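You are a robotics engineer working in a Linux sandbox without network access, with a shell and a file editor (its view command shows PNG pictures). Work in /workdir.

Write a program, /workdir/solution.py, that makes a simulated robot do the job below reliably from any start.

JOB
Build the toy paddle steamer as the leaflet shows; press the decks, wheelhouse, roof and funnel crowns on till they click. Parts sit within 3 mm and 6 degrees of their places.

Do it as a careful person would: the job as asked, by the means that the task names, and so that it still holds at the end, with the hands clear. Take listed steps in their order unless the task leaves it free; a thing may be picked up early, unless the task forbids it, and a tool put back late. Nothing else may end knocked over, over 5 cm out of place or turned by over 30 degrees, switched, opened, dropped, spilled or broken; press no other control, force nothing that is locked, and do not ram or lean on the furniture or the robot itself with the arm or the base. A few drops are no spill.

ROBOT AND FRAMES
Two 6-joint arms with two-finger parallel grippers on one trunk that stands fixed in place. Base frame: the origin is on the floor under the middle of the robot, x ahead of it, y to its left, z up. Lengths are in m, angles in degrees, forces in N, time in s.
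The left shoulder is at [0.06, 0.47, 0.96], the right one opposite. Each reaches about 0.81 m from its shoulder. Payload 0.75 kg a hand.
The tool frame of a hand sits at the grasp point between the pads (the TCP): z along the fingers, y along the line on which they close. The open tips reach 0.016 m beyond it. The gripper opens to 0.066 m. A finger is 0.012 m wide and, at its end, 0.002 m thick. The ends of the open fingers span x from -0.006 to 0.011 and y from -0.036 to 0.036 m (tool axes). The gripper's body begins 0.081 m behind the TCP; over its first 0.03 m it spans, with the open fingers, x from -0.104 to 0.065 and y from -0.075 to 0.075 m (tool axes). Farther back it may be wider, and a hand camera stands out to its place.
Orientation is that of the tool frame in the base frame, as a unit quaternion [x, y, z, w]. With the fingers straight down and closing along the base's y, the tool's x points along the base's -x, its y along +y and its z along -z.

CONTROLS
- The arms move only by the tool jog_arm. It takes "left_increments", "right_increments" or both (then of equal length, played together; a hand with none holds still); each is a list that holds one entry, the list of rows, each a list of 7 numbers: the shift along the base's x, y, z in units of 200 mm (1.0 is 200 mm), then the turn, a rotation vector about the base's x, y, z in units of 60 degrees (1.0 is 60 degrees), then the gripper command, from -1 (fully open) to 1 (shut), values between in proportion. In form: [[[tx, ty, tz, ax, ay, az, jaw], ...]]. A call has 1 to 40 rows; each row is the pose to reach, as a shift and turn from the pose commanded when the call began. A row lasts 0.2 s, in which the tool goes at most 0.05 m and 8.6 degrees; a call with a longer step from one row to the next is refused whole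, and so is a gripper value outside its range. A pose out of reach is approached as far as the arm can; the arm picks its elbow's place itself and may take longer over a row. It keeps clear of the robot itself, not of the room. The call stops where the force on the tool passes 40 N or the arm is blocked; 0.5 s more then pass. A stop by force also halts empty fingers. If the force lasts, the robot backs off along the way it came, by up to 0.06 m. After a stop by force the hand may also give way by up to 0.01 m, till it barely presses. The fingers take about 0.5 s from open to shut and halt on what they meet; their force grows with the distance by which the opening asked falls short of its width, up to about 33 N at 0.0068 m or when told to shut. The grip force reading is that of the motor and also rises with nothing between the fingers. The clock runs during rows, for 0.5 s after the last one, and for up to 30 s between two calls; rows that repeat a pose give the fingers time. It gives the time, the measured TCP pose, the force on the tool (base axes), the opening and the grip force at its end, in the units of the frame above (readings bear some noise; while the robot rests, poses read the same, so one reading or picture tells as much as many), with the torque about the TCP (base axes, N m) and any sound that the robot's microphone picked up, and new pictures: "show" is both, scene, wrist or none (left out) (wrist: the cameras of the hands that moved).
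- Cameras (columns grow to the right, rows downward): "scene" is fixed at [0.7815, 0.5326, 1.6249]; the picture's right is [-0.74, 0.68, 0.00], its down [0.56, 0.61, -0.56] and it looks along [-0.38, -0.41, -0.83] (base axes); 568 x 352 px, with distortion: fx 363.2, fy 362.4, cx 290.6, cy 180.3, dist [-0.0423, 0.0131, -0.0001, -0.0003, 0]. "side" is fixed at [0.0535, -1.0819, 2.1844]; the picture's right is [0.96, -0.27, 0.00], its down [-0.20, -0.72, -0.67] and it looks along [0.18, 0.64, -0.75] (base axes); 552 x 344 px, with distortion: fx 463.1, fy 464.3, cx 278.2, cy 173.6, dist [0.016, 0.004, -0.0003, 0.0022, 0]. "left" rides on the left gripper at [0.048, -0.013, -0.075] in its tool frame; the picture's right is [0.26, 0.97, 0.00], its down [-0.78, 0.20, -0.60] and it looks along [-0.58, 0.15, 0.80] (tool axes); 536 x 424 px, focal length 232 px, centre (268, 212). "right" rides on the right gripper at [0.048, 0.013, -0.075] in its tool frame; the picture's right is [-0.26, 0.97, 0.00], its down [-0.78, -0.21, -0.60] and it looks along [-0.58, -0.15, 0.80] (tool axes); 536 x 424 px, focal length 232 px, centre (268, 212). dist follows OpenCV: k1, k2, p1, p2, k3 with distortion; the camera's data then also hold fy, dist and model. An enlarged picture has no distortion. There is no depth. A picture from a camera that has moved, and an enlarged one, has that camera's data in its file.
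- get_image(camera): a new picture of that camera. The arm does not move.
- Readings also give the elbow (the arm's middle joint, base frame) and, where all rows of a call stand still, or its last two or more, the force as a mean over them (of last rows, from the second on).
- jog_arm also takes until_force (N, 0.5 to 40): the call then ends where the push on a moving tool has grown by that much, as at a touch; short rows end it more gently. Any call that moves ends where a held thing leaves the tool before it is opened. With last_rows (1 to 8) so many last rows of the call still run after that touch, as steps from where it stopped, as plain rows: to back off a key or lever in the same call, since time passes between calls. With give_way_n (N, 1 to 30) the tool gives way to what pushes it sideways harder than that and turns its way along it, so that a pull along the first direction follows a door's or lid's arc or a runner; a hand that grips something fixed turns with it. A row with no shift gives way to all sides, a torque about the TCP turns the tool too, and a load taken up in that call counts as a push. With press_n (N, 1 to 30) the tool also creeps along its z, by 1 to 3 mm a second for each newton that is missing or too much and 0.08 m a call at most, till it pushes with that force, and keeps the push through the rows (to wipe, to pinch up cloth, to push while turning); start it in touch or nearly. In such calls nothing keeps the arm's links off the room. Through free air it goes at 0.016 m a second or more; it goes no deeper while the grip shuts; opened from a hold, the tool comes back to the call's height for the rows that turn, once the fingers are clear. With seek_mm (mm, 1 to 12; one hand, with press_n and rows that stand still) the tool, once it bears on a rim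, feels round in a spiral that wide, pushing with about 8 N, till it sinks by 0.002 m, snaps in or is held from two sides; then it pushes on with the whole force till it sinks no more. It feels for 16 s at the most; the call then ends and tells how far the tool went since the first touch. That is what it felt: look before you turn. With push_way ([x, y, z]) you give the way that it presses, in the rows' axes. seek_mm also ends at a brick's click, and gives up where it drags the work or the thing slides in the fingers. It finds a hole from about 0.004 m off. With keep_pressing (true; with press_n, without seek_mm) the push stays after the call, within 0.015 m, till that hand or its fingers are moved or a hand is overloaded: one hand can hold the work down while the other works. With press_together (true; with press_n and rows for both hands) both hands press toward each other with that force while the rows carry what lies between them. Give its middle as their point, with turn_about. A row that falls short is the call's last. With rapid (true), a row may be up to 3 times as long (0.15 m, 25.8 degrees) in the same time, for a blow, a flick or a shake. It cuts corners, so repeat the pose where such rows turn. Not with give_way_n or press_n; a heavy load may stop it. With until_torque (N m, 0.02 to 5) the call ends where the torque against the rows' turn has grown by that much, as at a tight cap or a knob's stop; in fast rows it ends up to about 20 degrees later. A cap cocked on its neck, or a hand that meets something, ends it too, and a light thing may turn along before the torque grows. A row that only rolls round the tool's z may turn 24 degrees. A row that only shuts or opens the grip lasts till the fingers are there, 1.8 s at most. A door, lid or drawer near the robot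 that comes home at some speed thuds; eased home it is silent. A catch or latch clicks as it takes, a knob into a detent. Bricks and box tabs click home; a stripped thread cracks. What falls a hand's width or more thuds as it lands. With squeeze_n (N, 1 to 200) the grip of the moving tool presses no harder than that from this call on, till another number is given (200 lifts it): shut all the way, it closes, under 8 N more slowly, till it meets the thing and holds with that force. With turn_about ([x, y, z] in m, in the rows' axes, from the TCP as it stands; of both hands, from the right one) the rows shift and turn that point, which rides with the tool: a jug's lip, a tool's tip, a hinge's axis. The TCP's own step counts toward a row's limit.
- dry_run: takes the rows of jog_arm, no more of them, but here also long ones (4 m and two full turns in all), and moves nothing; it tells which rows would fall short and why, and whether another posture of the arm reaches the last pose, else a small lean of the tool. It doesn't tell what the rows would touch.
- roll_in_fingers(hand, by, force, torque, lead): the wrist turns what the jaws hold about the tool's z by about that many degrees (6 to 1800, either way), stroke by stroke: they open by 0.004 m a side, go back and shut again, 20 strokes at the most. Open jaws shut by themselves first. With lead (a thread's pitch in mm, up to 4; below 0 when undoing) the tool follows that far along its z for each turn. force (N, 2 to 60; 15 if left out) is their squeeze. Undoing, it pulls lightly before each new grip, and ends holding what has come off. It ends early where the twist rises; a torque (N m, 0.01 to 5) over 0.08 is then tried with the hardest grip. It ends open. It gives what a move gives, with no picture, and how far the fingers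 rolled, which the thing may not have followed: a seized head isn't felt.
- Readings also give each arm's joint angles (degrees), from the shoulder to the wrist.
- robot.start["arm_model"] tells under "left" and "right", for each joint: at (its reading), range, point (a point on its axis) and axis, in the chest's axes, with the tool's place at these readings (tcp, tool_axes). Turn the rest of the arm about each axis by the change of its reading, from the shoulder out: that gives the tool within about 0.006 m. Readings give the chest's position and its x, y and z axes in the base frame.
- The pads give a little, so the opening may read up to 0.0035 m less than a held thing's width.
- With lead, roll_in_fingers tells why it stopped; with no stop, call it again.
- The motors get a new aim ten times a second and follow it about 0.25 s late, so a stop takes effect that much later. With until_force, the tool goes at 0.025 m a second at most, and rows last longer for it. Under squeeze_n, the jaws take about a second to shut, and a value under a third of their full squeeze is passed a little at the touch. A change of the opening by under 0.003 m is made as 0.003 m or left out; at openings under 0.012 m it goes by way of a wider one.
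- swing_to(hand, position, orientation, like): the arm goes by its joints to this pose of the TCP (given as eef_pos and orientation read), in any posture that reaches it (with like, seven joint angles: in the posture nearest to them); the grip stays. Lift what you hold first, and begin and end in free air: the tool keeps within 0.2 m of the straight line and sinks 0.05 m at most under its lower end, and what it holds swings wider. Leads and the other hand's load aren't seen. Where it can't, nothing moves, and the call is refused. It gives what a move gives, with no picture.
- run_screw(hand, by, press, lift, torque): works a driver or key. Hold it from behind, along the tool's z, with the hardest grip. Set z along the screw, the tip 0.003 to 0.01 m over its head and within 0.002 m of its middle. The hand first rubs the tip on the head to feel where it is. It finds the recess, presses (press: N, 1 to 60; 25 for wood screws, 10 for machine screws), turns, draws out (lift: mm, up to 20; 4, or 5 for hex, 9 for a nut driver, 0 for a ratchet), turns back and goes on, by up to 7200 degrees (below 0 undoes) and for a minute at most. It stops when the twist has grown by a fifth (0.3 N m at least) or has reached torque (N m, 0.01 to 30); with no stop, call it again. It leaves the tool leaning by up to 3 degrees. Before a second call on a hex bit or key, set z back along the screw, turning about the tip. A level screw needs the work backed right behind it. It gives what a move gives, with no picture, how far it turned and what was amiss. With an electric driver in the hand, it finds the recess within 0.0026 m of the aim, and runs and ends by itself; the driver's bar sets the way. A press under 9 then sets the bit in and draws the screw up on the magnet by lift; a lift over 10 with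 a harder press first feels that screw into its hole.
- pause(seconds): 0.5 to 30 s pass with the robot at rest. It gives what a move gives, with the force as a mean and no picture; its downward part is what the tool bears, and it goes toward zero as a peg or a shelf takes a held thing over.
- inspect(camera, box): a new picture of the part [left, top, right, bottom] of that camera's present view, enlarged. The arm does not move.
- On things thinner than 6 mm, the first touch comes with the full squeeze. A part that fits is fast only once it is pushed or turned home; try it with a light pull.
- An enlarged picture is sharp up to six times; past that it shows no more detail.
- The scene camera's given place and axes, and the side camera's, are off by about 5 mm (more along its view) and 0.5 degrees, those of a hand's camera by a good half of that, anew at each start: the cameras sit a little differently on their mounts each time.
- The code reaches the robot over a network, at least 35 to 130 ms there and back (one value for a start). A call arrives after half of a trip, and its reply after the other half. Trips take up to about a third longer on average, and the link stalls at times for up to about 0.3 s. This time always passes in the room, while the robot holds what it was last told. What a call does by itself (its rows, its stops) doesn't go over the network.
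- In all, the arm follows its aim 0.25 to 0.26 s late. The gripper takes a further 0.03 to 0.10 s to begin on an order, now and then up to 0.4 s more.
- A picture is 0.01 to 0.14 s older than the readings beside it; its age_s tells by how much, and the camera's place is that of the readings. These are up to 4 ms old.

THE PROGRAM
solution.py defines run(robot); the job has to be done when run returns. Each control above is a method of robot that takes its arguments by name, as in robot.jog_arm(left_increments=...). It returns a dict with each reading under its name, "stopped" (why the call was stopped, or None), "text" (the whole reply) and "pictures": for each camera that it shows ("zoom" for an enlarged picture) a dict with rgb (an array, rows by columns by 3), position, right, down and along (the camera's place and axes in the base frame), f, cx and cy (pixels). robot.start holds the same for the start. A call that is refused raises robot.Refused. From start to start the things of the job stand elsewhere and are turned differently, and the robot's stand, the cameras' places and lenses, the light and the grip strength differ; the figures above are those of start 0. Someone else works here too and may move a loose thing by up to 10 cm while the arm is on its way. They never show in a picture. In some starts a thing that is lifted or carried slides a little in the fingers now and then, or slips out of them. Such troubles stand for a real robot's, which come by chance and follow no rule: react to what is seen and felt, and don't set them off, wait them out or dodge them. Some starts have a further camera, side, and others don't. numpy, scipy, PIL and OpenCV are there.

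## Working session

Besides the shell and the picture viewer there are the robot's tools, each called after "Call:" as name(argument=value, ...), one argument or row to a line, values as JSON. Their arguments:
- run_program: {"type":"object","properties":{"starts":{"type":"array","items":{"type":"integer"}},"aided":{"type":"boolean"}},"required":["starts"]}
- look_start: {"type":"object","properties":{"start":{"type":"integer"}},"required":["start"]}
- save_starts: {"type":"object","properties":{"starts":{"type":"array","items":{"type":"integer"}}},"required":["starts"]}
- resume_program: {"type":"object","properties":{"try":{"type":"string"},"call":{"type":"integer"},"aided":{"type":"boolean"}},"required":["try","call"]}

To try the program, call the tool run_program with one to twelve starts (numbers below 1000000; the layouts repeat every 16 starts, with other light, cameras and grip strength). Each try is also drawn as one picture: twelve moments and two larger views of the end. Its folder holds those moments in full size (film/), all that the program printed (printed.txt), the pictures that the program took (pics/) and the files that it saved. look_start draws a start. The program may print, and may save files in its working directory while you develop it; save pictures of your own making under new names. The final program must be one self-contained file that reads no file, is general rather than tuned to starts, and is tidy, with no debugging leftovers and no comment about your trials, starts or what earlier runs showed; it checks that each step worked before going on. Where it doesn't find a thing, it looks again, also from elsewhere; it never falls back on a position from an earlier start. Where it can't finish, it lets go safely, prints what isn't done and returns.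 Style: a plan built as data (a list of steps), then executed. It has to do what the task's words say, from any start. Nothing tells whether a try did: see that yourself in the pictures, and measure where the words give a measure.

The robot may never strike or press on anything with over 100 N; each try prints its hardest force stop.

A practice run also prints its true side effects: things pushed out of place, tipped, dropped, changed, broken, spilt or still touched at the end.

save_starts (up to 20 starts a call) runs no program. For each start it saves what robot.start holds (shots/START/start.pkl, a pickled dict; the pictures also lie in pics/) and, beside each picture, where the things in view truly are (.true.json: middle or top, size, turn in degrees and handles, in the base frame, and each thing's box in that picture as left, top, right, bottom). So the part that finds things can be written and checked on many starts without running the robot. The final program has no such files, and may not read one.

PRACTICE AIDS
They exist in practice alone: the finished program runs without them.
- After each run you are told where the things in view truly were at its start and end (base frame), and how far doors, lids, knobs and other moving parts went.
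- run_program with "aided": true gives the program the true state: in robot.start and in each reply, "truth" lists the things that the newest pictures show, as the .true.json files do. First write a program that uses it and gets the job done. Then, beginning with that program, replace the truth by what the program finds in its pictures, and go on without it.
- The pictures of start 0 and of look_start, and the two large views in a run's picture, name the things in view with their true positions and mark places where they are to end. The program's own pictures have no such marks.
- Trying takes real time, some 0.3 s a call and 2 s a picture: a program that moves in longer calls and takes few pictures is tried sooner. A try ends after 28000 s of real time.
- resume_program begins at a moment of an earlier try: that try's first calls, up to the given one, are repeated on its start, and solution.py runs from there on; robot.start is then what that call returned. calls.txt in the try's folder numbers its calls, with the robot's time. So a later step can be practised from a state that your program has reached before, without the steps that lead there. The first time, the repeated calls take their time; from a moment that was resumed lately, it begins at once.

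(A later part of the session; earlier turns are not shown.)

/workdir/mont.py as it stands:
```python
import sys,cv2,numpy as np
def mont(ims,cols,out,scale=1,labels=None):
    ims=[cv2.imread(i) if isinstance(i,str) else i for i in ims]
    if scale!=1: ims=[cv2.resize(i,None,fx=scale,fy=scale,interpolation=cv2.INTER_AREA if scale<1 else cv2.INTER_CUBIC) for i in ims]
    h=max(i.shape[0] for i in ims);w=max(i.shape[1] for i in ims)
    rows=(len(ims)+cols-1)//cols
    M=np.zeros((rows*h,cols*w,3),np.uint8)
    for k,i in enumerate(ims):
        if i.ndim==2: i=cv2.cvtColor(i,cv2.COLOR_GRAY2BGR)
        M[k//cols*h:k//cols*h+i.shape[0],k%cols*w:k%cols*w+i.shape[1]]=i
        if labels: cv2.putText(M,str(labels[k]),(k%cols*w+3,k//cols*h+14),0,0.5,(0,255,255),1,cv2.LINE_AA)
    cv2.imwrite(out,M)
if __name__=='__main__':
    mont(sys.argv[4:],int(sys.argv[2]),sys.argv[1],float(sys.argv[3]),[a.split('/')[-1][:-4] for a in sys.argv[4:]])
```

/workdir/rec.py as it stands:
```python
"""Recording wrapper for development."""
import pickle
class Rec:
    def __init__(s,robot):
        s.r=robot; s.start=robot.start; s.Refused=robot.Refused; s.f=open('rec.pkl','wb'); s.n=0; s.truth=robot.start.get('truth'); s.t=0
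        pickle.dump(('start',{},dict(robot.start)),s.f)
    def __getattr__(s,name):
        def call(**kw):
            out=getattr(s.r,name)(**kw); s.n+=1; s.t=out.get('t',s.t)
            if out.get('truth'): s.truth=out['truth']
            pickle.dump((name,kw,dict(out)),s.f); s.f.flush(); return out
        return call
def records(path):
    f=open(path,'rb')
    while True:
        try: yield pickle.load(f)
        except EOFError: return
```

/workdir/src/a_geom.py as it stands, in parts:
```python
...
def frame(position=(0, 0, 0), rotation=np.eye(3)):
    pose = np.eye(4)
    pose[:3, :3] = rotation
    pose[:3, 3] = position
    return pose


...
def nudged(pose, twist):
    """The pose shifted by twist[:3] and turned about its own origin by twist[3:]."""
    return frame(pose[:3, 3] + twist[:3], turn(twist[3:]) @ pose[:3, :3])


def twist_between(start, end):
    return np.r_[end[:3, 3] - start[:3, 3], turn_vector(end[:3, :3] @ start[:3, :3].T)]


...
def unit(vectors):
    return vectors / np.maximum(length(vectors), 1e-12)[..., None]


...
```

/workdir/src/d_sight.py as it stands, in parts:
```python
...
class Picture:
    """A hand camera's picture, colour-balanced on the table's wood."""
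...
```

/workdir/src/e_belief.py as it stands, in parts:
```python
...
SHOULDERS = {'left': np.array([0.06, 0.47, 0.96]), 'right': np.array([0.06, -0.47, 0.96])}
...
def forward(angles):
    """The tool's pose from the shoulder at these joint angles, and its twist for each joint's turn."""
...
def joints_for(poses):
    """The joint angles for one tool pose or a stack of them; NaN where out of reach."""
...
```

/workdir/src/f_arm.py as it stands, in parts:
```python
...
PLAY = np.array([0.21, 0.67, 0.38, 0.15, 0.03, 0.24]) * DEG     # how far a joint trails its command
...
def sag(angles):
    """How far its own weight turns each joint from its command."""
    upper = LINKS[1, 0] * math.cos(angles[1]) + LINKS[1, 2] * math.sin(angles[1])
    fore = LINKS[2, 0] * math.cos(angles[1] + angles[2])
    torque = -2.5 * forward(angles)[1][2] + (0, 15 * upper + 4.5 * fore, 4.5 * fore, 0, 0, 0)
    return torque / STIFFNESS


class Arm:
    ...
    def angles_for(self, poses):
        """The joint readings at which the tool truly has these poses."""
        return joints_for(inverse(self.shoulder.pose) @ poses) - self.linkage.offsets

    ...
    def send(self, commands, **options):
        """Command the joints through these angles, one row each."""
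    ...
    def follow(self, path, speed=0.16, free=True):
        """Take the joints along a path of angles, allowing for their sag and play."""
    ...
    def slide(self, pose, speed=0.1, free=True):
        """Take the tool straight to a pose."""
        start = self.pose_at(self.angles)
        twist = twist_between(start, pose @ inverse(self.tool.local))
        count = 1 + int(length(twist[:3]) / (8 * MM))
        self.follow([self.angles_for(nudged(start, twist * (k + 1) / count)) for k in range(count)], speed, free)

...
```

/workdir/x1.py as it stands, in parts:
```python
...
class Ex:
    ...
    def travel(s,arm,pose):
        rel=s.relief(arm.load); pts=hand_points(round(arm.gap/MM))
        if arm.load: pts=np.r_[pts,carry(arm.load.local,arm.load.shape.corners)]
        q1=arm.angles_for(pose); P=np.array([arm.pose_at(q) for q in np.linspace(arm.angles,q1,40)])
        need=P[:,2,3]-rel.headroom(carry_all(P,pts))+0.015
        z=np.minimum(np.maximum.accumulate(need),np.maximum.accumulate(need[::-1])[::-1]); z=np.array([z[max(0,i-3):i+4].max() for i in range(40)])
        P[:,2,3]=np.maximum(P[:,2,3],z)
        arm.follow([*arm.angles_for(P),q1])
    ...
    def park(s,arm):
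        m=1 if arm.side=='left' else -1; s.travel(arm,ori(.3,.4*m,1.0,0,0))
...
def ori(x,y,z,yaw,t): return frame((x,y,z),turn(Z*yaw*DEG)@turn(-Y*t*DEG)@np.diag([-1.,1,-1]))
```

```bash
cd /workdir && sed 's/{"left joints.*//' runs/018_start7/printed.txt | head -34; ls runs/018_start7/o; cd runs/018_start7/o; python ../../../mont.py /workdir/v/a.png 3 1 $(ls | sort -n | sed -n '7,9p;14,16p;18,20p')
```

```text
[6 7] look  hull 0.62 d7.6/1.8; main deck 0.62 d1.9/0.6; saloon 0.63 d0.6/0.1; paddle wheel 0.61 d2.1/0.5; ballast 0.89 d0.7/1.1; motor 0.79 d1.3/0.6; funnel 0.51 d1.0/0.0; funnel 0.46 d3.0/0.1; pillar 0.61 d0.6/0.1; pillar 0.78 d0.3/0.0; pillar 0.60 d0.3/0.0; life ring 0.45 d0.0/0.0; rack 0.74 d1.0/0.4
[9 9] look  hull 0.66 d1.4/0.1; main deck 0.76 d0.8/0.1; ballast 0.84 d0.5/0.3; funnel 0.50 d0.4/0.0; pillar 0.73 d0.3/0.0
[12 12] look  hull 0.53 d0.3/0.1; main deck 0.54 d0.6/0.1; mast 0.80 d0.6/0.0; saloon 0.71 d0.3/0.1; ballast 0.96 d0.2/0.2; motor 0.80 d0.6/0.1; funnel 0.42 d0.0/0.0; pillar 0.76 d0.6/0.1; pillar 0.69 d0.1/0.0; pillar 0.58 d0.2/0.0; life ring 0.48 d0.2/0.0; rack 0.69 d0.1/0.0
[13 14] [-0.06 -0.07 -0.12  0.56  0.25 -1.43] [ 0.59 -3.06 -1.99 -0.12  0.05 -0.09]
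[16 18] look  hull 0.67 d9.9/1.5; paddle wheel 0.61 d0.8/0.7; ballast 0.87 d2.3/0.6; motor 0.92 d0.8/0.3; funnel 0.39 d0.0/0.0; funnel 0.50 d0.3/0.1; pillar 0.71 d0.1/0.0; crown 0.49 d4.2/0.1; life ring 0.52 d0.2/0.0; rack 0.89 d0.1/0.0
[19 20] look  hull 0.60 d2.0/0.1; main deck 0.89 d0.2/0.0; ballast 0.95 d0.1/0.2; funnel 0.54 d0.2/0.0; pillar 0.55 d0.2/0.1
[22 22] look  hull 0.55 d1.5/0.1; main deck 0.77 d1.3/0.2; paddle wheel 0.59 d0.2/0.1; ballast 0.83 d0.1/0.0; funnel 0.57 d0.2/0.0; pillar 0.74 d0.1/0.0; crown 0.71 d0.8/0.0
[23 25] [-0.72  0.14  0.09  1.76  0.37 -1.26] [ 0.68  0.25  0.42 -0.29  0.06  0.23]
[23 25] plan motor left inf+inf (inf inf) tilt 180 0.0 0.0
[23 25] NO PLAN
[23 25] plan ballast left inf+inf (inf inf) tilt 180 0.0 0.0
[23 25] NO PLAN
[23 25] plan main deck left inf+inf (inf inf) tilt 180 0.0 0.0
[23 25] NO PLAN
[23 25] plan saloon left 2.1+2.1 (2.1 2.1) tilt 5 0.046 0.046
[25 28] look hover saloon 0.83 d1.3/0.3
[26 30] settle over [ 0.63  0.89 -1.76  0.26  0.34  0.08]
[28 32] settle at [ 1.68 -0.51  2.61 -0.09 -0.58 -0.06] [ 0.37 -0.11 -0.29  0.02 -0.24 -0.05]
[29 32] look at saloon 0.85 d0.3/0.1
[30 33] grip open 0.0 gf 25.4 F [-1.3, 0.4, 0.4] 
[31 34] lift open 0.0 gf 25.5 F [-0.4, -0.1, -1.4] 
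[32 34] look held saloon 0.27 d0.0/0.0
[32 34] inhand [ 1.46  1.17 -0.14  0.03 -0.24 -0.52]
[34 36] look wide main deck 0.46 d0.6/0.2; saloon 0.10 d0.0/0.0
[35 37] settle over [ 0.63 -0.79 -0.32 -0.34  0.04  0.08]
[36 37] look over main deck 0.36 d0.0/0.0; saloon 0.15 d0.0/0.0
[38 39] settle mouth [0.74 1.39 0.18 0.24 0.07 0.11] [-0.26 -0.51 -0.51  0.12  0.06  0.21]
[38 39] err [-0.41  0.35 10.89  0.04 -0.12  0.21]
[39 41] in open 0.0 gf 25.9 F [0.0, 0.0, 0.7] 
[39 41] err [-0.75  1.59  0.39  0.17 -0.03 -0.15]
[40 42] push open 0.0 gf 26.2 F [-0.4, -0.2, -0.2] 
[40 42] err [-0.18  3.08  0.33  0.62 -0.18 -0.14]
[41 42] look in main deck 0.29 d0.0/0.0; saloon 0.19 d0.0/0.0
[41 42] err [-0.18  3.08  0.33  0.62 -0.18 -0.14]
12.png
16.png
19.png
22.png
25.png
29.png
32.png
34.png
36.png
41.png
45.png
47.png
52.png
55.png
57.png
6.png
60.png
66.png
70.png
9.png
```

View /workdir/v/a.png

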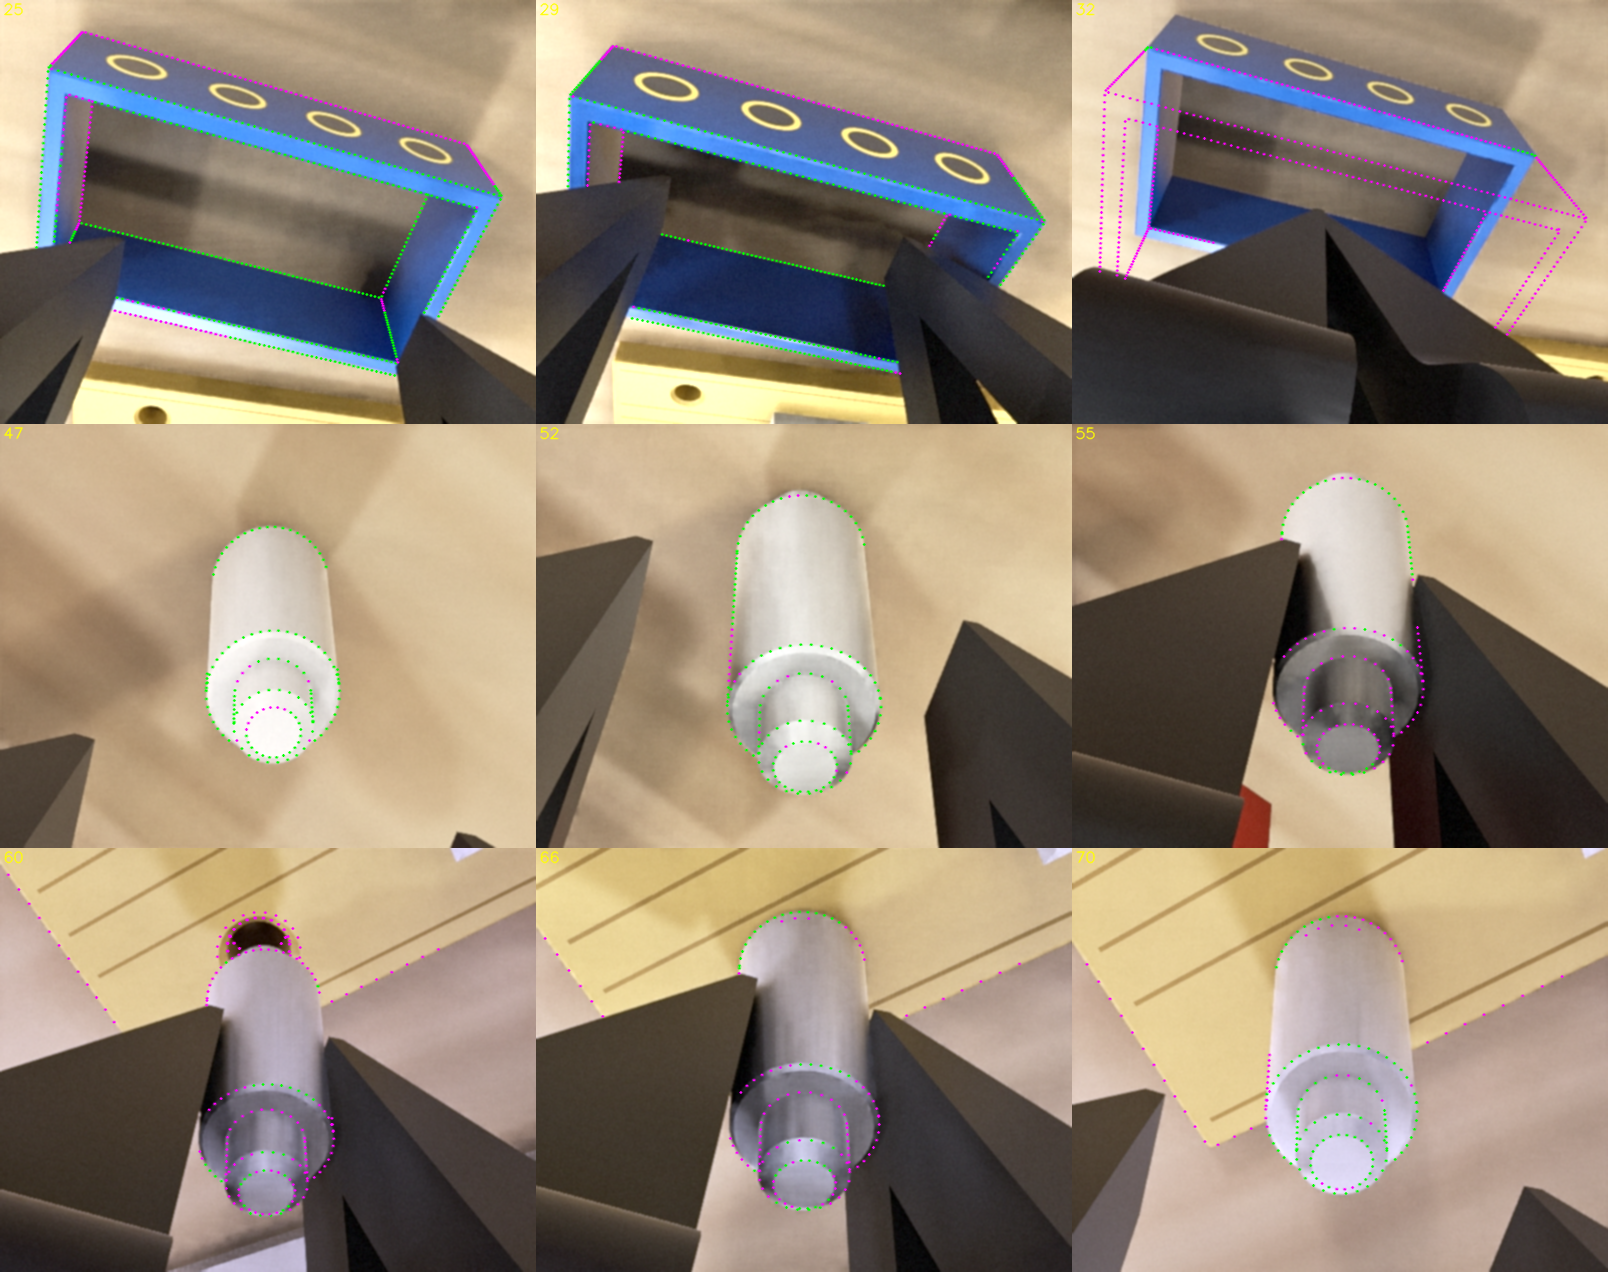

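```bash
cd /workdir && cat > t8.py <<'EOF'
from x1 import *
from rec import records
R=list(records(sys.argv[1]+'/rec.pkl')); h=sys.argv[2]
def rd(r): return frame(np.array(r[h+'_eef_pos'])-SHOULDERS[h],Rotation.from_quat(r[h+'_orientation']).as_matrix())
T=rd(R[0][2]); C=frame(T[:3,3]+Z*.008,np.diag([-1.,1,-1])); q0=joints_for(T); c0=joints_for(C)
for i,(n,kw,r) in enumerate(R):
    if n=='jog_arm' and h+'_increments' in kw:
        rows=kw[h+'_increments'][0]; w=np.array(rows[-1]); C=nudged(C,np.r_[w[:3]*.2,w[3:6]*60*DEG]); q=joints_for(rd(r)); c=joints_for(C)
        tau=forward(q)[1].T@np.r_[r.get(h+'_mean force',r[h+'_contact_force']),r[h+'_moment']]
        if i>=int(sys.argv[3]) and i<=int(sys.argv[4]): print(i,len(rows),'dc',(c-c0)/DEG,'dq',(q-q0)/DEG,'lead',(c-q+sag(q))/DEG,'tau',(-tau/STIFFNESS/DEG)[:3])
        q0,c0=q,c
EOF
python t8.py runs/018_start7 left 46 70
cat > t9.py <<'EOF'
from x1 import *
from rec import records
for i,(n,kw,r) in enumerate(records('runs/018_start7/rec.pkl')):
    if n in('inspect','get_image') and kw['camera']=='left':
        p=list(r['pictures'].values())[0]; w=Picture(p,WOOD).wood; m=p['rgb'].reshape(-1,3).mean(0); print(i,n,w,w/w[1],m)
EOF
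python t9.py
```

```text
46 10 dc [-33.37  -0.65  -2.25   4.59   5.88 -55.02] dq [-33.42  -0.67  -2.12   4.34   5.75 -54.42] lead [-0.09 -1.1  -0.45 -0.06  0.45 -0.4 ] tau [ 0.07 -0.23 -0.12]
48 3 dc [ 0.83  3.4   1.62 -0.35 -2.95 -0.28] dq [ 0.31  1.84  0.71 -0.32 -2.57 -0.4 ] lead [ 0.42  0.47  0.45 -0.08  0.06 -0.28] tau [0.58 0.09 0.07]
49 3 dc [ 0.1   2.64  0.36  0.84 -2.94 -0.29] dq [ 0.42  2.53  0.44  0.52 -3.09 -0.26] lead [ 0.1   0.61  0.36  0.23  0.21 -0.31] tau [0.3  0.12 0.04]
50 2 dc [-0.75  0.15 -0.88  0.02  0.22 -0.03] dq [-0.24  0.32 -0.26  0.1   0.3   0.04] lead [-0.4   0.44 -0.26  0.16  0.12 -0.37] tau [-0.55  0.08 -0.08]
51 2 dc [-0.09 -1.5   0.89 -0.3  -0.2  -0.07] dq [-0.04  0.04 -0.11 -0.08 -0.02 -0.1 ] lead [-0.44 -1.11  0.75 -0.06 -0.06 -0.34] tau [ 0.2  -0.14  0.1 ]
53 1 dc [0. 0. 0. 0. 0. 0.] dq [-0.23 -0.2   0.51  0.24 -0.49 -0.65] lead [-0.22 -0.91  0.23 -0.3   0.44  0.31] tau [0.12 0.1  0.32]
54 4 dc [-0.02 -3.14 -0.66 -0.1   2.9   0.31] dq [-0.01 -3.11 -0.04 -0.24  2.97  0.41] lead [-0.23 -0.97 -0.37 -0.16  0.37  0.21] tau [ 0.03 -0.2  -0.16]
56 14 dc [ 29.23   5.65 -10.46  -8.45   2.27  97.66] dq [ 28.71   3.99 -10.32  -8.3    2.71  97.56] lead [ 0.3   0.78 -0.46 -0.28 -0.03  0.3 ] tau [ 0.2  -0.04 -0.23]
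58 3 dc [ 0.2   2.15  1.31 -0.24 -2.89  0.11] dq [ 0.1   2.48  0.22 -0.27 -2.91  0.45] lead [ 0.4   0.47  0.62 -0.25 -0.01 -0.03] tau [0.49 0.1  0.11]
59 2 dc [ 0.1  -1.65  0.32  0.33  0.13 -0.82] dq [ 0.03  0.03  0.03  0.36  0.36 -0.67] lead [ 0.47 -1.21  0.9  -0.28 -0.25 -0.19] tau [-0.04 -0.08  0.17]
61 2 dc [ 0.1   1.61  0.27 -0.72 -0.86  1.05] dq [ 0.02 -0.02  0.82 -0.83 -1.33  0.56] lead [ 0.56  0.42  0.34 -0.17  0.23  0.31] tau [-0.35  0.06  0.04]
62 2 dc [ 0.08  0.3  -1.35  0.71  0.6   0.01] dq [ 0.11 -0.   -0.17  0.6   0.37 -0.01] lead [ 0.53  0.72 -0.84 -0.06  0.46  0.32] tau [ 0.25 -0.06 -0.22]
63 2 dc [-0.42  0.3  -0.41 -0.48  0.17  0.01] dq [-0.    0.39 -0.87  0.    0.37 -0.02] lead [ 0.11  0.63 -0.38 -0.54  0.26  0.35] tau [-0.69  0.11 -0.16]
64 4 dc [-0.02  0.96  1.32 -0.22 -1.4   0.1 ] dq [-0.02  1.31  0.01 -0.43 -0.84  0.03] lead [ 0.11  0.29  0.92 -0.32 -0.31  0.42] tau [0.06 0.2  0.04]
65 5 dc [ 0.22 -0.   -0.72 -0.05  0.61 -0.3 ] dq [ 0.01 -0.03  0.07 -0.15 -0.03 -0.  ] lead [ 0.32  0.32  0.13 -0.23  0.33  0.12] tau [ 0.3   0.1  -0.03]
67 3 dc [ 0.01 -0.36 -0.13 -0.16 -0.1   0.  ] dq [-0.    0.06 -0.13  0.02  0.18 -0.02] lead [ 0.32 -0.09  0.13 -0.41  0.04  0.14] tau [-0.27  0.17  0.04]
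68 1 dc [0. 0. 0. 0. 0. 0.] dq [ 0.09 -0.03 -0.   -0.33 -0.29  0.04] lead [ 0.24 -0.06  0.13 -0.08  0.34  0.09] tau [ 0.11  0.03 -0.03]
69 4 dc [-0.01 -3.37 -0.91 -0.05  3.04 -0.43] dq [-0.08 -2.41 -0.41  0.14  2.93 -0.17] lead [ 0.31 -1.04 -0.35 -0.26  0.45 -0.16] tau [ 0.27 -0.24 -0.16]
3 get_image [0.69 0.6  0.47] [1.14 1.   0.77] [114.61  99.39  82.3 ]
5 get_image [0.74 0.65 0.5 ] [1.14 1.   0.78] [123.4  107.2   88.99]
6 get_image [0.71 0.63 0.49] [1.14 1.   0.78] [119.4  103.68  85.99]
8 get_image [0.67 0.59 0.47] [1.14 1.   0.79] [119.34 100.12  87.79]
9 get_image [0.64 0.57 0.45] [1.14 1.   0.79] [114.98  96.4   84.48]
11 get_image [0.78 0.68 0.53] [1.14 1.   0.77] [121.82 107.68  91.5 ]
12 get_image [0.76 0.66 0.51] [1.14 1.   0.77] [117.54 103.86  88.19]
25 inspect [0.58 0.49 0.36] [1.19 1.   0.75] [90.44 83.25 77.28]
29 inspect [0.54 0.45 0.33] [1.2  1.   0.74] [73.68 66.97 60.73]
32 inspect [0.7  0.59 0.43] [1.19 1.   0.73] [88.1  79.72 72.12]
34 get_image [0.7  0.61 0.43] [1.14 1.   0.71] [106.24  93.73  74.69]
36 inspect [0.84 0.75 0.45] [1.13 1.   0.6 ] [139.84 125.51  91.2 ]
41 inspect [0.73 0.65 0.38] [1.13 1.   0.6 ] [114.27 101.32  71.66]
45 inspect [0.82 0.72 0.47] [1.14 1.   0.65] [177.29 159.12 118.27]
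47 inspect [0.76 0.66 0.5 ] [1.15 1.   0.76] [177.5  153.46 120.41]
52 inspect [0.7  0.59 0.45] [1.18 1.   0.76] [139.81 120.4   95.81]
55 inspect [0.67 0.58 0.45] [1.15 1.   0.76] [96.89 83.45 66.56]
57 get_image [0.7  0.62 0.46] [1.14 1.   0.75] [110.12  99.13  81.98]
60 inspect [0.71 0.62 0.38] [1.14 1.   0.62] [111.49  96.98  66.73]
66 inspect [0.7  0.59 0.38] [1.17 1.   0.64] [107.33  92.28  62.06]
70 inspect [0.72 0.63 0.41] [1.14 1.   0.65] [163.06 142.57  99.01]
```

```bash
cd /workdir && cat > solution.py <<'EOF'
import sys; sys.path.insert(0,'/workdir')
from x1 import *
def run(robot):
    e=Ex(robot); e.park(e.R); a=e.L; e.travel(a,ori(.42,.2,.92,-10,10))
    def test(name,steps,rows=1,jaw=False,**kw):
        out=[]; t=e.r.t
        for i,d in enumerate(steps):
            q=a.angles
            if jaw: a.gap=(.03,.02)[i%2]
            a.send([a.command+np.array(d)*DEG]*rows,**kw); out.append((a.angles-q)/DEG-d)
        out=np.array(out); print(name,'%.1f'%((e.r.t-t)/len(steps)),'rms',np.sqrt((out**2).mean(0)),'j4',out[:,4], a.reply['stopped'] or '')
    zero=[np.zeros(6)]*8; small=[np.eye(6)[4]*s for s in(.2,.2,.2,.2,-.2,-.2,-.2,-.2)]; big=[s*8 for s in small]
    for nm,kw in(('plain',{}),('give',dict(give_way_n=30)),('until',dict(until_force=40)),('rapid',dict(rapid=True))):
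        test(nm+' zero',zero,**kw); test(nm+' jaw',zero,jaw=True,**kw); test(nm+' small',small,**kw); test(nm+' big',big,**kw); test(nm+' big2',big,2,**kw)
EOF
```

```text
(no output)
```

Call:
run_program(
  starts=[7],
  aided=true,
)

```text
start 7: the program ran to its end; ended at 142 s after 162 calls; force stops 0; side effects: none; picture: runs/019_start7/film.png
truly, at the start (base frame, m): boat hull middle [0.467, 0.041, 0.758], turned -91.0 degrees; ballast bar middle [0.54, 0.149, 0.741], turned 88.0 degrees; clockwork motor middle [0.31, 0.111, 0.744], turned -151.0 degrees; paddle wheel middle [0.37, -0.023, 0.758], turned -74.0 degrees; deck pillar middle [0.421, 0.4, 0.754], turned -17.0 degrees; deck pillar middle [0.395, 0.156, 0.754], turned -79.0 degrees; deck pillar middle [0.256, 0.369, 0.754], turned 18.0 degrees; deck pillar middle [0.554, 0.069, 0.754], turned 136.0 degrees; boat funnel middle [0.364, 0.045, 0.756], turned 171.0 degrees; boat funnel middle [0.555, 0.006, 0.756], turned 166.0 degrees; boat saloon middle [0.442, 0.327, 0.747], turned -88.0 degrees; boat mast middle [0.372, 0.383, 0.785], turned -90.0 degrees; boat flag middle [0.294, 0.368, 0.743], turned 72.0 degrees; life ring middle [0.373, 0.253, 0.763], turned -90.0 degrees; main deck middle [0.514, 0.385, 0.743], turned 98.0 degrees; funnel crown middle [0.553, -0.429, 0.741], turned -112.0 degrees
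truly, at the end (base frame, m): boat hull middle [0.467, 0.041, 0.758], turned -91.0 degrees; ballast bar middle [0.54, 0.149, 0.741], turned 88.0 degrees; clockwork motor middle [0.31, 0.111, 0.744], turned -151.0 degrees; paddle wheel middle [0.37, -0.023, 0.758], turned -74.0 degrees; deck pillar middle [0.421, 0.4, 0.754], turned -17.0 degrees; deck pillar middle [0.395, 0.156, 0.754], turned -79.0 degrees; deck pillar middle [0.256, 0.369, 0.754], turned 18.0 degrees; deck pillar middle [0.554, 0.069, 0.754], turned 136.0 degrees; boat funnel middle [0.364, 0.045, 0.756], turned 171.0 degrees; boat funnel middle [0.555, 0.006, 0.756], turned 166.0 degrees; boat saloon middle [0.442, 0.327, 0.747], turned -88.0 degrees; boat mast middle [0.372, 0.383, 0.785], turned -90.0 degrees; boat flag middle [0.294, 0.368, 0.743], turned 72.0 degrees; life ring middle [0.373, 0.253, 0.763], turned -90.0 degrees; main deck middle [0.514, 0.385, 0.743], turned 98.0 degrees; funnel crown middle [0.553, -0.429, 0.741], turned -112.0 degrees
plain zero 0.8 rms [0. 0. 0. 0. 0. 0.] j4 [0. 0. 0. 0. 0. 0. 0. 0.] 
plain jaw 1.0 rms [0.02 0.06 0.05 0.07 0.13 0.09] j4 [ 0.11  0.03 -0.05 -0.16  0.07  0.14 -0.26  0.08] 
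plain small 0.8 rms [0.04 0.05 0.08 0.19 0.19 0.21] j4 [-0.2   0.14 -0.26  0.15  0.22  0.19 -0.08 -0.2 ] 
plain big 0.8 rms [0.03 0.05 0.12 0.13 0.36 0.11] j4 [-0.59  0.29 -0.01 -0.06  0.77 -0.04  0.03 -0.05] 
plain big2 1.0 rms [0.05 0.04 0.05 0.12 0.52 0.15] j4 [-0.51  0.41 -0.56  0.13  0.79 -0.8   0.24  0.25] 
give zero 0.8 rms [0. 0. 0. 0. 0. 0.] j4 [0. 0. 0. 0. 0. 0. 0. 0.] 
give jaw 1.0 rms [0.02 0.02 0.04 0.16 0.17 0.1 ] j4 [-0.1  -0.47  0.    0.    0.    0.    0.    0.  ] 
give small 0.8 rms [0.02 0.04 0.06 0.12 0.19 0.14] j4 [ 0.28 -0.11 -0.24  0.16  0.19 -0.1   0.2   0.18] 
give big 0.8 rms [0.02 0.04 0.05 0.1  0.21 0.14] j4 [-0.44  0.14  0.02  0.06  0.15  0.13 -0.3   0.  ] 
give big2 1.0 rms [0.02 0.02 0.05 0.11 0.27 0.08] j4 [-0.34 -0.04 -0.05  0.26  0.61 -0.2  -0.07  0.05] 
until zero 0.8 rms [0.01 0.   0.01 0.03 0.04 0.02] j4 [-0.11  0.    0.    0.    0.    0.    0.    0.  ] 
until jaw 0.9 rms [0.01 0.01 0.01 0.05 0.14 0.03] j4 [-0.39  0.    0.    0.    0.    0.    0.    0.  ] 
until small 0.8 rms [0.03 0.02 0.05 0.1  0.23 0.09] j4 [-0.2   0.33 -0.24  0.12  0.29 -0.17  0.2  -0.22] 
until big 0.8 rms [0.03 0.04 0.05 0.11 0.37 0.1 ] j4 [ 0.07  0.   -0.07 -0.15  0.84 -0.57  0.23  0.02] 
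until big2 1.0 rms [0.02 0.04 0.05 0.1  0.37 0.1 ] j4 [-0.64  0.26 -0.05  0.43  0.3  -0.1  -0.57 -0.03] 
rapid zero 0.8 rms [0.02 0.01 0.   0.04 0.02 0.03] j4 [0.06 0.   0.   0.   0.   0.   0.   0.  ] 
rapid jaw 0.9 rms [0. 0. 0. 0. 0. 0.] j4 [0. 0. 0. 0. 0. 0. 0. 0.] 
rapid small 0.8 rms [0.01 0.03 0.06 0.09 0.2  0.05] j4 [-0.2  -0.2   0.31 -0.2   0.2   0.2  -0.13 -0.03] 
rapid big 0.8 rms [0.04 0.06 0.1  0.11 0.27 0.07] j4 [-0.29  0.02  0.07  0.02  0.65 -0.2   0.04  0.19] 
rapid big2 1.0 rms [0.03 0.06 0.1  0.11 0.44 0.16] j4 [-0.4  -0.24  0.34 -0.19  0.76 -0.63  0.27  0.3 ]
```

```bash
cd /workdir && cat > t8.py <<'EOF'
from x1 import *
from rec import records
R=list(records(sys.argv[1]+'/rec.pkl')); h=sys.argv[2]; m=-1 if h=='left' else 1
def rd(r): return frame(np.array(r[h+'_eef_pos'])-SHOULDERS[h],Rotation.from_quat(r[h+'_orientation']).as_matrix())
def jq(r): q=r[h+'_joint angles']; return np.radians([m*q[0],q[1],q[3]-90,m*q[4],q[5],m*q[6]])
T=rd(R[0][2]); a=joints_for(T); C=forward(a-sag(a))[0]; D=[]
for i,(n,kw,r) in enumerate(R):
    if n=='jog_arm' and h+'_increments' in kw:
        rows=kw[h+'_increments'][0]; w=np.array(rows[-1]); C=nudged(C,np.r_[w[:3]*.2,w[3:6]*60*DEG]); q=joints_for(rd(r)); c=joints_for(C); D.append(q-jq(r))
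        if i in eval(sys.argv[3]): print(i,len(rows),'%.1f'%(c[4]/DEG),np.round(jq(r)/DEG,1),r[h+'_eef_pos'],r[h+'_contact_force'],r[h+'_moment'])
print(np.mean(D,0)/DEG,np.std(D,0)/DEG); print(R[20][2]['text'])
EOF
python t8.py runs/019_start7 left "range(9,44)"
```

```text
9 1 58.8 [-39.   16.6   6.    5.6  59.  -31.4] [0.4196, 0.2001, 0.9179] [0.5, 0.7, 0.9] [-0.01, 0.08, 0.06]
10 1 58.8 [-39.   16.6   6.    5.6  59.  -31.4] [0.4196, 0.2001, 0.9179] [-0.3, 1.5, 0.3] [-0.03, 0.04, 0.04]
11 1 58.8 [-39.   16.8   6.    5.6  59.  -31.4] [0.4197, 0.2001, 0.9171] [0.9, 0.7, 0.8] [-0.04, 0.03, 0.01]
12 1 58.8 [-39.   16.8   6.    5.7  59.  -31.4] [0.4197, 0.2003, 0.9168] [-0.8, 1.1, 0.0] [-0.06, -0.02, 0.04]
13 1 58.8 [-39.   16.8   6.    5.7  59.  -31.4] [0.4197, 0.2005, 0.9166] [-0.8, 1.3, 1.0] [-0.04, -0.02, 0.04]
14 1 58.8 [-39.   16.8   6.    5.7  58.8 -31.4] [0.4202, 0.2, 0.9167] [1.1, -0.6, 0.1] [0.01, 0.05, 0.05]
15 1 58.8 [-39.   16.8   6.    5.7  58.9 -31.4] [0.4201, 0.2003, 0.9167] [0.3, 0.5, 0.0] [-0.05, -0.03, 0.03]
16 1 58.8 [-39.   16.8   6.    5.8  59.  -31.4] [0.4197, 0.2008, 0.9165] [-0.3, 0.5, 0.3] [-0.02, -0.03, 0.01]
17 1 58.8 [-39.   16.8   6.    5.8  58.8 -31.4] [0.4203, 0.2004, 0.9168] [1.4, -1.2, 0.7] [0.05, 0.03, 0.04]
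18 1 58.8 [-39.   16.8   6.    5.8  58.9 -31.4] [0.4201, 0.2007, 0.9167] [0.4, 0.4, 0.0] [-0.03, -0.04, -0.01]
19 1 59.0 [-39.   16.8   6.    5.8  58.9 -31.4] [0.4201, 0.2007, 0.9167] [0.5, -0.1, 0.0] [-0.06, -0.03, 0.01]
20 1 59.2 [-39.   16.8   6.    5.6  59.2 -31. ] [0.419, 0.2008, 0.9164] [0.0, -0.2, 0.8] [-0.06, -0.01, -0.05]
21 1 59.4 [-39.   16.8   6.    5.7  59.2 -31.1] [0.4191, 0.2012, 0.9164] [-0.6, -0.7, 0.1] [-0.05, 0.0, -0.02]
22 1 59.6 [-39.   16.8   6.1   5.5  59.4 -31.1] [0.4179, 0.2013, 0.9158] [0.7, 0.2, 1.4] [-0.04, -0.05, -0.02]
23 1 59.4 [-39.   16.8   6.1   5.5  59.6 -31.1] [0.4174, 0.2017, 0.9157] [-1.3, 1.9, 0.6] [0.02, -0.04, -0.01]
24 1 59.2 [-39.   16.8   6.1   5.5  59.6 -31.1] [0.4174, 0.2018, 0.9157] [-0.4, 0.6, 1.3] [0.01, -0.07, -0.04]
25 1 59.0 [-39.1  16.8   6.1   5.9  59.2 -31.6] [0.4188, 0.201, 0.9162] [0.3, 0.0, 0.8] [0.02, 0.06, 0.02]
26 1 58.8 [-39.1  16.8   6.1   5.8  58.9 -31.6] [0.4193, 0.2001, 0.916] [0.7, -1.4, 1.2] [0.04, -0.01, 0.02]
27 1 60.4 [-39.1  16.8   6.3   5.8  59.9 -31.5] [0.4157, 0.2036, 0.9145] [1.2, -1.3, 0.1] [-0.01, -0.01, 0.02]
28 1 62.0 [-39.1  16.8   6.3   5.6  61.7 -31.3] [0.4107, 0.2069, 0.9138] [-0.9, -0.7, -0.1] [0.0, -0.04, 0.05]
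29 1 63.7 [-39.1  16.8   6.3   5.6  63.4 -31.3] [0.4063, 0.2108, 0.9133] [-1.0, 0.2, 0.3] [-0.04, 0.0, -0.04]
30 1 65.3 [-39.1  16.8   6.3   5.6  64.9 -31.3] [0.4023, 0.2145, 0.913] [-0.1, 0.5, 0.1] [-0.03, -0.02, -0.02]
31 1 63.7 [-39.1  16.8   6.3   5.6  64.1 -31.3] [0.4046, 0.2127, 0.9131] [-0.4, 0.3, -0.7] [0.04, 0.0, 0.03]
32 1 62.0 [-39.1  16.8   6.3   5.8  62.3 -31.3] [0.4092, 0.2089, 0.9135] [0.0, 0.1, 0.6] [-0.01, 0.0, 0.06]
33 1 60.4 [-39.1  16.8   6.3   5.6  60.9 -31.1] [0.4127, 0.2053, 0.9139] [-0.6, -0.2, 0.7] [0.04, 0.03, 0.01]
34 1 58.8 [-39.1  16.8   6.3   5.8  59.2 -31.3] [0.4175, 0.2016, 0.9145] [-0.5, 0.1, 0.9] [0.06, -0.01, -0.02]
35 2 60.4 [-39.1  16.8   6.3   5.7  60.3 -31.3] [0.4146, 0.204, 0.9143] [-0.7, 0.0, 0.3] [-0.03, -0.05, 0.02]
36 2 62.0 [-39.1  16.8   6.3   5.8  62.2 -31.3] [0.4097, 0.2085, 0.9137] [-1.2, 2.0, -0.2] [-0.04, -0.03, -0.02]
37 2 63.7 [-39.1  16.8   6.3   5.8  63.3 -31.4] [0.4067, 0.2109, 0.9134] [0.7, -0.4, 0.5] [-0.01, -0.05, -0.04]
38 2 65.3 [-39.1  16.8   6.3   5.8  65.  -31.4] [0.4022, 0.2149, 0.913] [-0.6, -0.5, 1.0] [-0.07, 0.01, -0.03]
39 2 63.7 [-39.1  16.8   6.3   5.8  64.2 -31.4] [0.4043, 0.2133, 0.9133] [-2.3, 2.2, -0.8] [-0.01, 0.04, 0.06]
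40 2 62.0 [-39.1  16.9   6.3   5.8  61.9 -31.4] [0.4105, 0.208, 0.9134] [0.5, -0.7, 0.7] [0.03, 0.03, 0.0]
41 2 60.4 [-39.1  16.9   6.3   5.8  60.4 -31.4] [0.4143, 0.2045, 0.9138] [0.4, 0.4, 0.1] [0.03, 0.02, -0.01]
42 2 58.8 [-39.1  16.9   6.3   5.6  59.  -31.2] [0.4176, 0.2008, 0.9144] [-0.2, 0.2, 0.8] [0.05, 0.05, 0.06]
43 1 58.8 [-39.1  16.9   6.3   5.6  59.  -31.2] [0.4176, 0.2008, 0.9144] [0.3, -0.4, 0.1] [0.04, 0.02, 0.03]
[-0.03 -0.02  0.01  0.04 -0.03 -0.07] [0.03 0.04 0.05 0.07 0.07 0.07]
t: 21.7
left_eef_pos: [0.419, 0.2008, 0.9164]
left_orientation: [0.091, 0.992, -0.004, 0.082]
left_contact_force: [0.0, -0.2, 0.8]
left_moment: [-0.06, -0.01, -0.05]
left_opening: 0.02
left_grasp_force: 0.1
left_joint angles: [39.0, 16.8, 0.0, 96.0, -5.6, 59.2, 31.0]
left_elbow: [0.1721, 0.3791, 1.2301]
right_eef_pos: [0.3013, -0.4004, 0.998]
right_orientation: [-0.002, 1.0, -0.004, 0.0]
right_contact_force: [2.7, 0.6, 0.6]
right_moment: [-0.03, -0.01, -0.02]
right_opening: 0.066
right_grasp_force: 0.1
right_joint angles: [16.3, -18.9, 0.0, 121.5, -0.4, 77.6, 16.2]
right_elbow: [0.0209, -0.4821, 1.263]
left joints allow a turn about the tool's z of: [200.0, -140.0]
chest position: [0.0001, 0.0002, 0.9601]
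chest axes: [[1.0, 0.0, 0.0], [0.0, 1.0, 0.0], [0.0, 0.0, 1.0]]
```

```bash
cd /workdir && cat > solution.py <<'EOF'
import sys; sys.path.insert(0,'/workdir')
from x1 import *
import f_arm
def run(robot):
    e=Ex(robot); e.park(e.R); a=e.L; rng=np.random.default_rng(1); send=a.send; E=np.eye(6)[5]*DEG; P0=PLAY.copy()
    S={'hold':lambda c:c,'nohold':lambda c:c[:-1],'roll':lambda c:c[:-2]+[c[-1]+2*E,c[-1]],'roll2':lambda c:c[:-2]+[c[-1]+4*E,c[-1]+2*E,c[-1]],'hold3':lambda c:c+c[-1:]*3,'roll6':lambda c:c[:-2]+[c[-1]+6*E,c[-1]]}
    out={k:[] for k in S}
    for T in (ori(.42,.2,.88,-10,10),ori(.46,.0,.88,-45,22),ori(.46,.05,.88,-90,15),ori(.33,.3,.88,40,0)):
        a.send=send; e.travel(a,T); rad=unit(T[:2,3]-SHOULDERS['left'][:2])
        for i in range(5):
            for k,f in S.items():
                a.send=lambda c,**kw:send(f(c),**kw)
                H=at(*rng.normal(0,1.,2),8)@T; a.follow([a.angles_for(at(z=10)@H),a.angles_for(H)],.1); n=e.r.n; q0=a.angles; l0=a.command-a.angles+sag(a.angles)
                a.slide(T,.08); d=twist_between(T,a.tool.pose)/U; out[k].append(np.r_[d[:2]@rad,d[:2]@[-rad[1],rad[0]],d[2],d[5],(a.angles-a.angles_for(T))/DEG,(a.angles_for(T)-q0)/DEG,l0/DEG])
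    for k,v in out.items(): print(k,'mean',np.mean(v,0)[:4],'sd',np.std(v,0)[:10])
    pickle.dump(out,open('out.pkl','wb'))
EOF
```

```text
(no output)
```

Call:
run_program(
  starts=[7,8],
  aided=true,
)

```text
start 7: the program ran to its end; ended at 311 s after 245 calls; force stops 0; side effects: none; picture: runs/020_start7/film.png
truly, at the start (base frame, m): boat hull middle [0.467, 0.041, 0.758], turned -91.0 degrees; ballast bar middle [0.54, 0.149, 0.741], turned 88.0 degrees; clockwork motor middle [0.31, 0.111, 0.744], turned -151.0 degrees; paddle wheel middle [0.37, -0.023, 0.758], turned -74.0 degrees; deck pillar middle [0.421, 0.4, 0.754], turned -17.0 degrees; deck pillar middle [0.395, 0.156, 0.754], turned -79.0 degrees; deck pillar middle [0.256, 0.369, 0.754], turned 18.0 degrees; deck pillar middle [0.554, 0.069, 0.754], turned 136.0 degrees; boat funnel middle [0.364, 0.045, 0.756], turned 171.0 degrees; boat funnel middle [0.555, 0.006, 0.756], turned 166.0 degrees; boat saloon middle [0.442, 0.327, 0.747], turned -88.0 degrees; boat mast middle [0.372, 0.383, 0.785], turned -90.0 degrees; boat flag middle [0.294, 0.368, 0.743], turned 72.0 degrees; life ring middle [0.373, 0.253, 0.763], turned -90.0 degrees; main deck middle [0.514, 0.385, 0.743], turned 98.0 degrees; funnel crown middle [0.553, -0.429, 0.741], turned -112.0 degrees
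truly, at the end (base frame, m): boat hull middle [0.467, 0.041, 0.758], turned -91.0 degrees; ballast bar middle [0.54, 0.149, 0.741], turned 88.0 degrees; clockwork motor middle [0.31, 0.111, 0.744], turned -151.0 degrees; paddle wheel middle [0.37, -0.023, 0.758], turned -74.0 degrees; deck pillar middle [0.421, 0.4, 0.754], turned -17.0 degrees; deck pillar middle [0.395, 0.156, 0.754], turned -79.0 degrees; deck pillar middle [0.256, 0.369, 0.754], turned 18.0 degrees; boat funnel middle [0.364, 0.045, 0.756], turned 171.0 degrees; boat funnel middle [0.555, 0.006, 0.756], turned 166.0 degrees; boat saloon middle [0.442, 0.327, 0.747], turned -88.0 degrees; boat mast middle [0.372, 0.383, 0.785], turned -90.0 degrees; boat flag middle [0.294, 0.368, 0.743], turned 72.0 degrees; life ring middle [0.373, 0.253, 0.763], turned -90.0 degrees; main deck middle [0.514, 0.385, 0.743], turned 98.0 degrees; funnel crown middle [0.553, -0.429, 0.741], turned -112.0 degrees; funnel crown middle [0.356, -0.297, 0.741], turned -151.0 degrees
hold mean [0.19 0.15 1.05 0.01] sd [0.9  1.08 2.44 0.18 0.12 0.34 0.36 0.17 0.27 0.23]
nohold mean [-0.05 -0.08  0.22 -0.1 ] sd [0.88 1.13 1.88 0.15 0.16 0.23 0.28 0.16 0.29 0.18]
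roll mean [ 0.41 -0.57 -0.22 -0.14] sd [1.21 1.04 1.76 0.42 0.09 0.16 0.24 0.22 0.13 0.49]
roll2 mean [ 0.07 -0.42  0.4  -0.05] sd [1.32 1.1  2.6  0.52 0.1  0.27 0.32 0.29 0.27 0.61]
hold3 mean [ 0.1  -0.22  0.52  0.05] sd [0.94 0.81 1.43 0.24 0.08 0.25 0.31 0.21 0.37 0.27]
roll6 mean [0.01 0.21 0.02 0.21] sd [1.15 1.13 1.81 0.35 0.11 0.18 0.33 0.26 0.32 0.35]

start 8: the program ran to its end; ended at 308 s after 245 calls; force stops 0; side effects: none; picture: runs/020_start8/film.png
truly, at the start (base frame, m): boat hull middle [0.503, -0.08, 0.766], turned -85.0 degrees; ballast bar middle [0.339, 0.041, 0.749], turned 92.0 degrees; clockwork motor middle [0.365, -0.225, 0.752], turned 170.0 degrees; paddle wheel middle [0.398, -0.07, 0.766], turned -71.0 degrees; deck pillar middle [0.325, 0.316, 0.762], turned 150.0 degrees; deck pillar middle [0.464, 0.113, 0.762], turned -101.0 degrees; deck pillar middle [0.304, 0.096, 0.762], turned 12.0 degrees; deck pillar middle [0.38, 0.074, 0.762], turned 89.0 degrees; boat funnel middle [0.44, -0.378, 0.764], turned -77.0 degrees; boat funnel middle [0.376, -0.166, 0.764], turned 161.0 degrees; boat saloon middle [0.463, 0.282, 0.755], turned 87.0 degrees; boat mast middle [0.406, 0.287, 0.793], turned -90.0 degrees; boat flag middle [0.578, 0.078, 0.751], turned -72.0 degrees; life ring middle [0.407, 0.157, 0.771], turned -90.0 degrees; main deck middle [0.542, 0.22, 0.751], turned -96.0 degrees; funnel crown middle [0.372, -0.34, 0.749], turned 56.0 degrees
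truly, at the end (base frame, m): boat hull middle [0.503, -0.08, 0.766], turned -85.0 degrees; ballast bar middle [0.339, 0.041, 0.749], turned 92.0 degrees; clockwork motor middle [0.365, -0.225, 0.752], turned 170.0 degrees; paddle wheel middle [0.398, -0.07, 0.766], turned -71.0 degrees; deck pillar middle [0.325, 0.316, 0.762], turned 150.0 degrees; deck pillar middle [0.464, 0.113, 0.762], turned -101.0 degrees; deck pillar middle [0.304, 0.096, 0.762], turned 12.0 degrees; deck pillar middle [0.38, 0.074, 0.762], turned 89.0 degrees; boat funnel middle [0.44, -0.378, 0.764], turned -77.0 degrees; boat funnel middle [0.376, -0.166, 0.764], turned 161.0 degrees; boat saloon middle [0.463, 0.282, 0.755], turned 87.0 degrees; boat mast middle [0.406, 0.287, 0.793], turned -90.0 degrees; boat flag middle [0.578, 0.078, 0.751], turned -72.0 degrees; life ring middle [0.407, 0.157, 0.771], turned -90.0 degrees; main deck middle [0.542, 0.22, 0.751], turned -96.0 degrees; funnel crown middle [0.372, -0.34, 0.749], turned 56.0 degrees
hold mean [ 0.16 -0.03  1.21 -0.14] sd [0.75 0.76 1.38 0.2  0.09 0.19 0.24 0.22 0.22 0.19]
nohold mean [ 0.2  -0.02  1.05  0.04] sd [1.19 0.98 2.36 0.18 0.13 0.23 0.27 0.17 0.26 0.21]
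roll mean [0.5  0.27 0.65 0.08] sd [0.9  0.96 1.77 0.51 0.08 0.14 0.21 0.26 0.22 0.53]
roll2 mean [ 0.38 -0.08  0.62  0.09] sd [0.68 0.95 1.09 0.43 0.09 0.14 0.17 0.27 0.19 0.48]
hold3 mean [ 0.2   0.03  0.26 -0.06] sd [1.05 0.84 2.13 0.23 0.1  0.21 0.22 0.27 0.3  0.29]
roll6 mean [-0.11 -0.17  0.3   0.13] sd [1.25 1.06 1.65 0.41 0.1  0.19 0.34 0.23 0.29 0.43]
```

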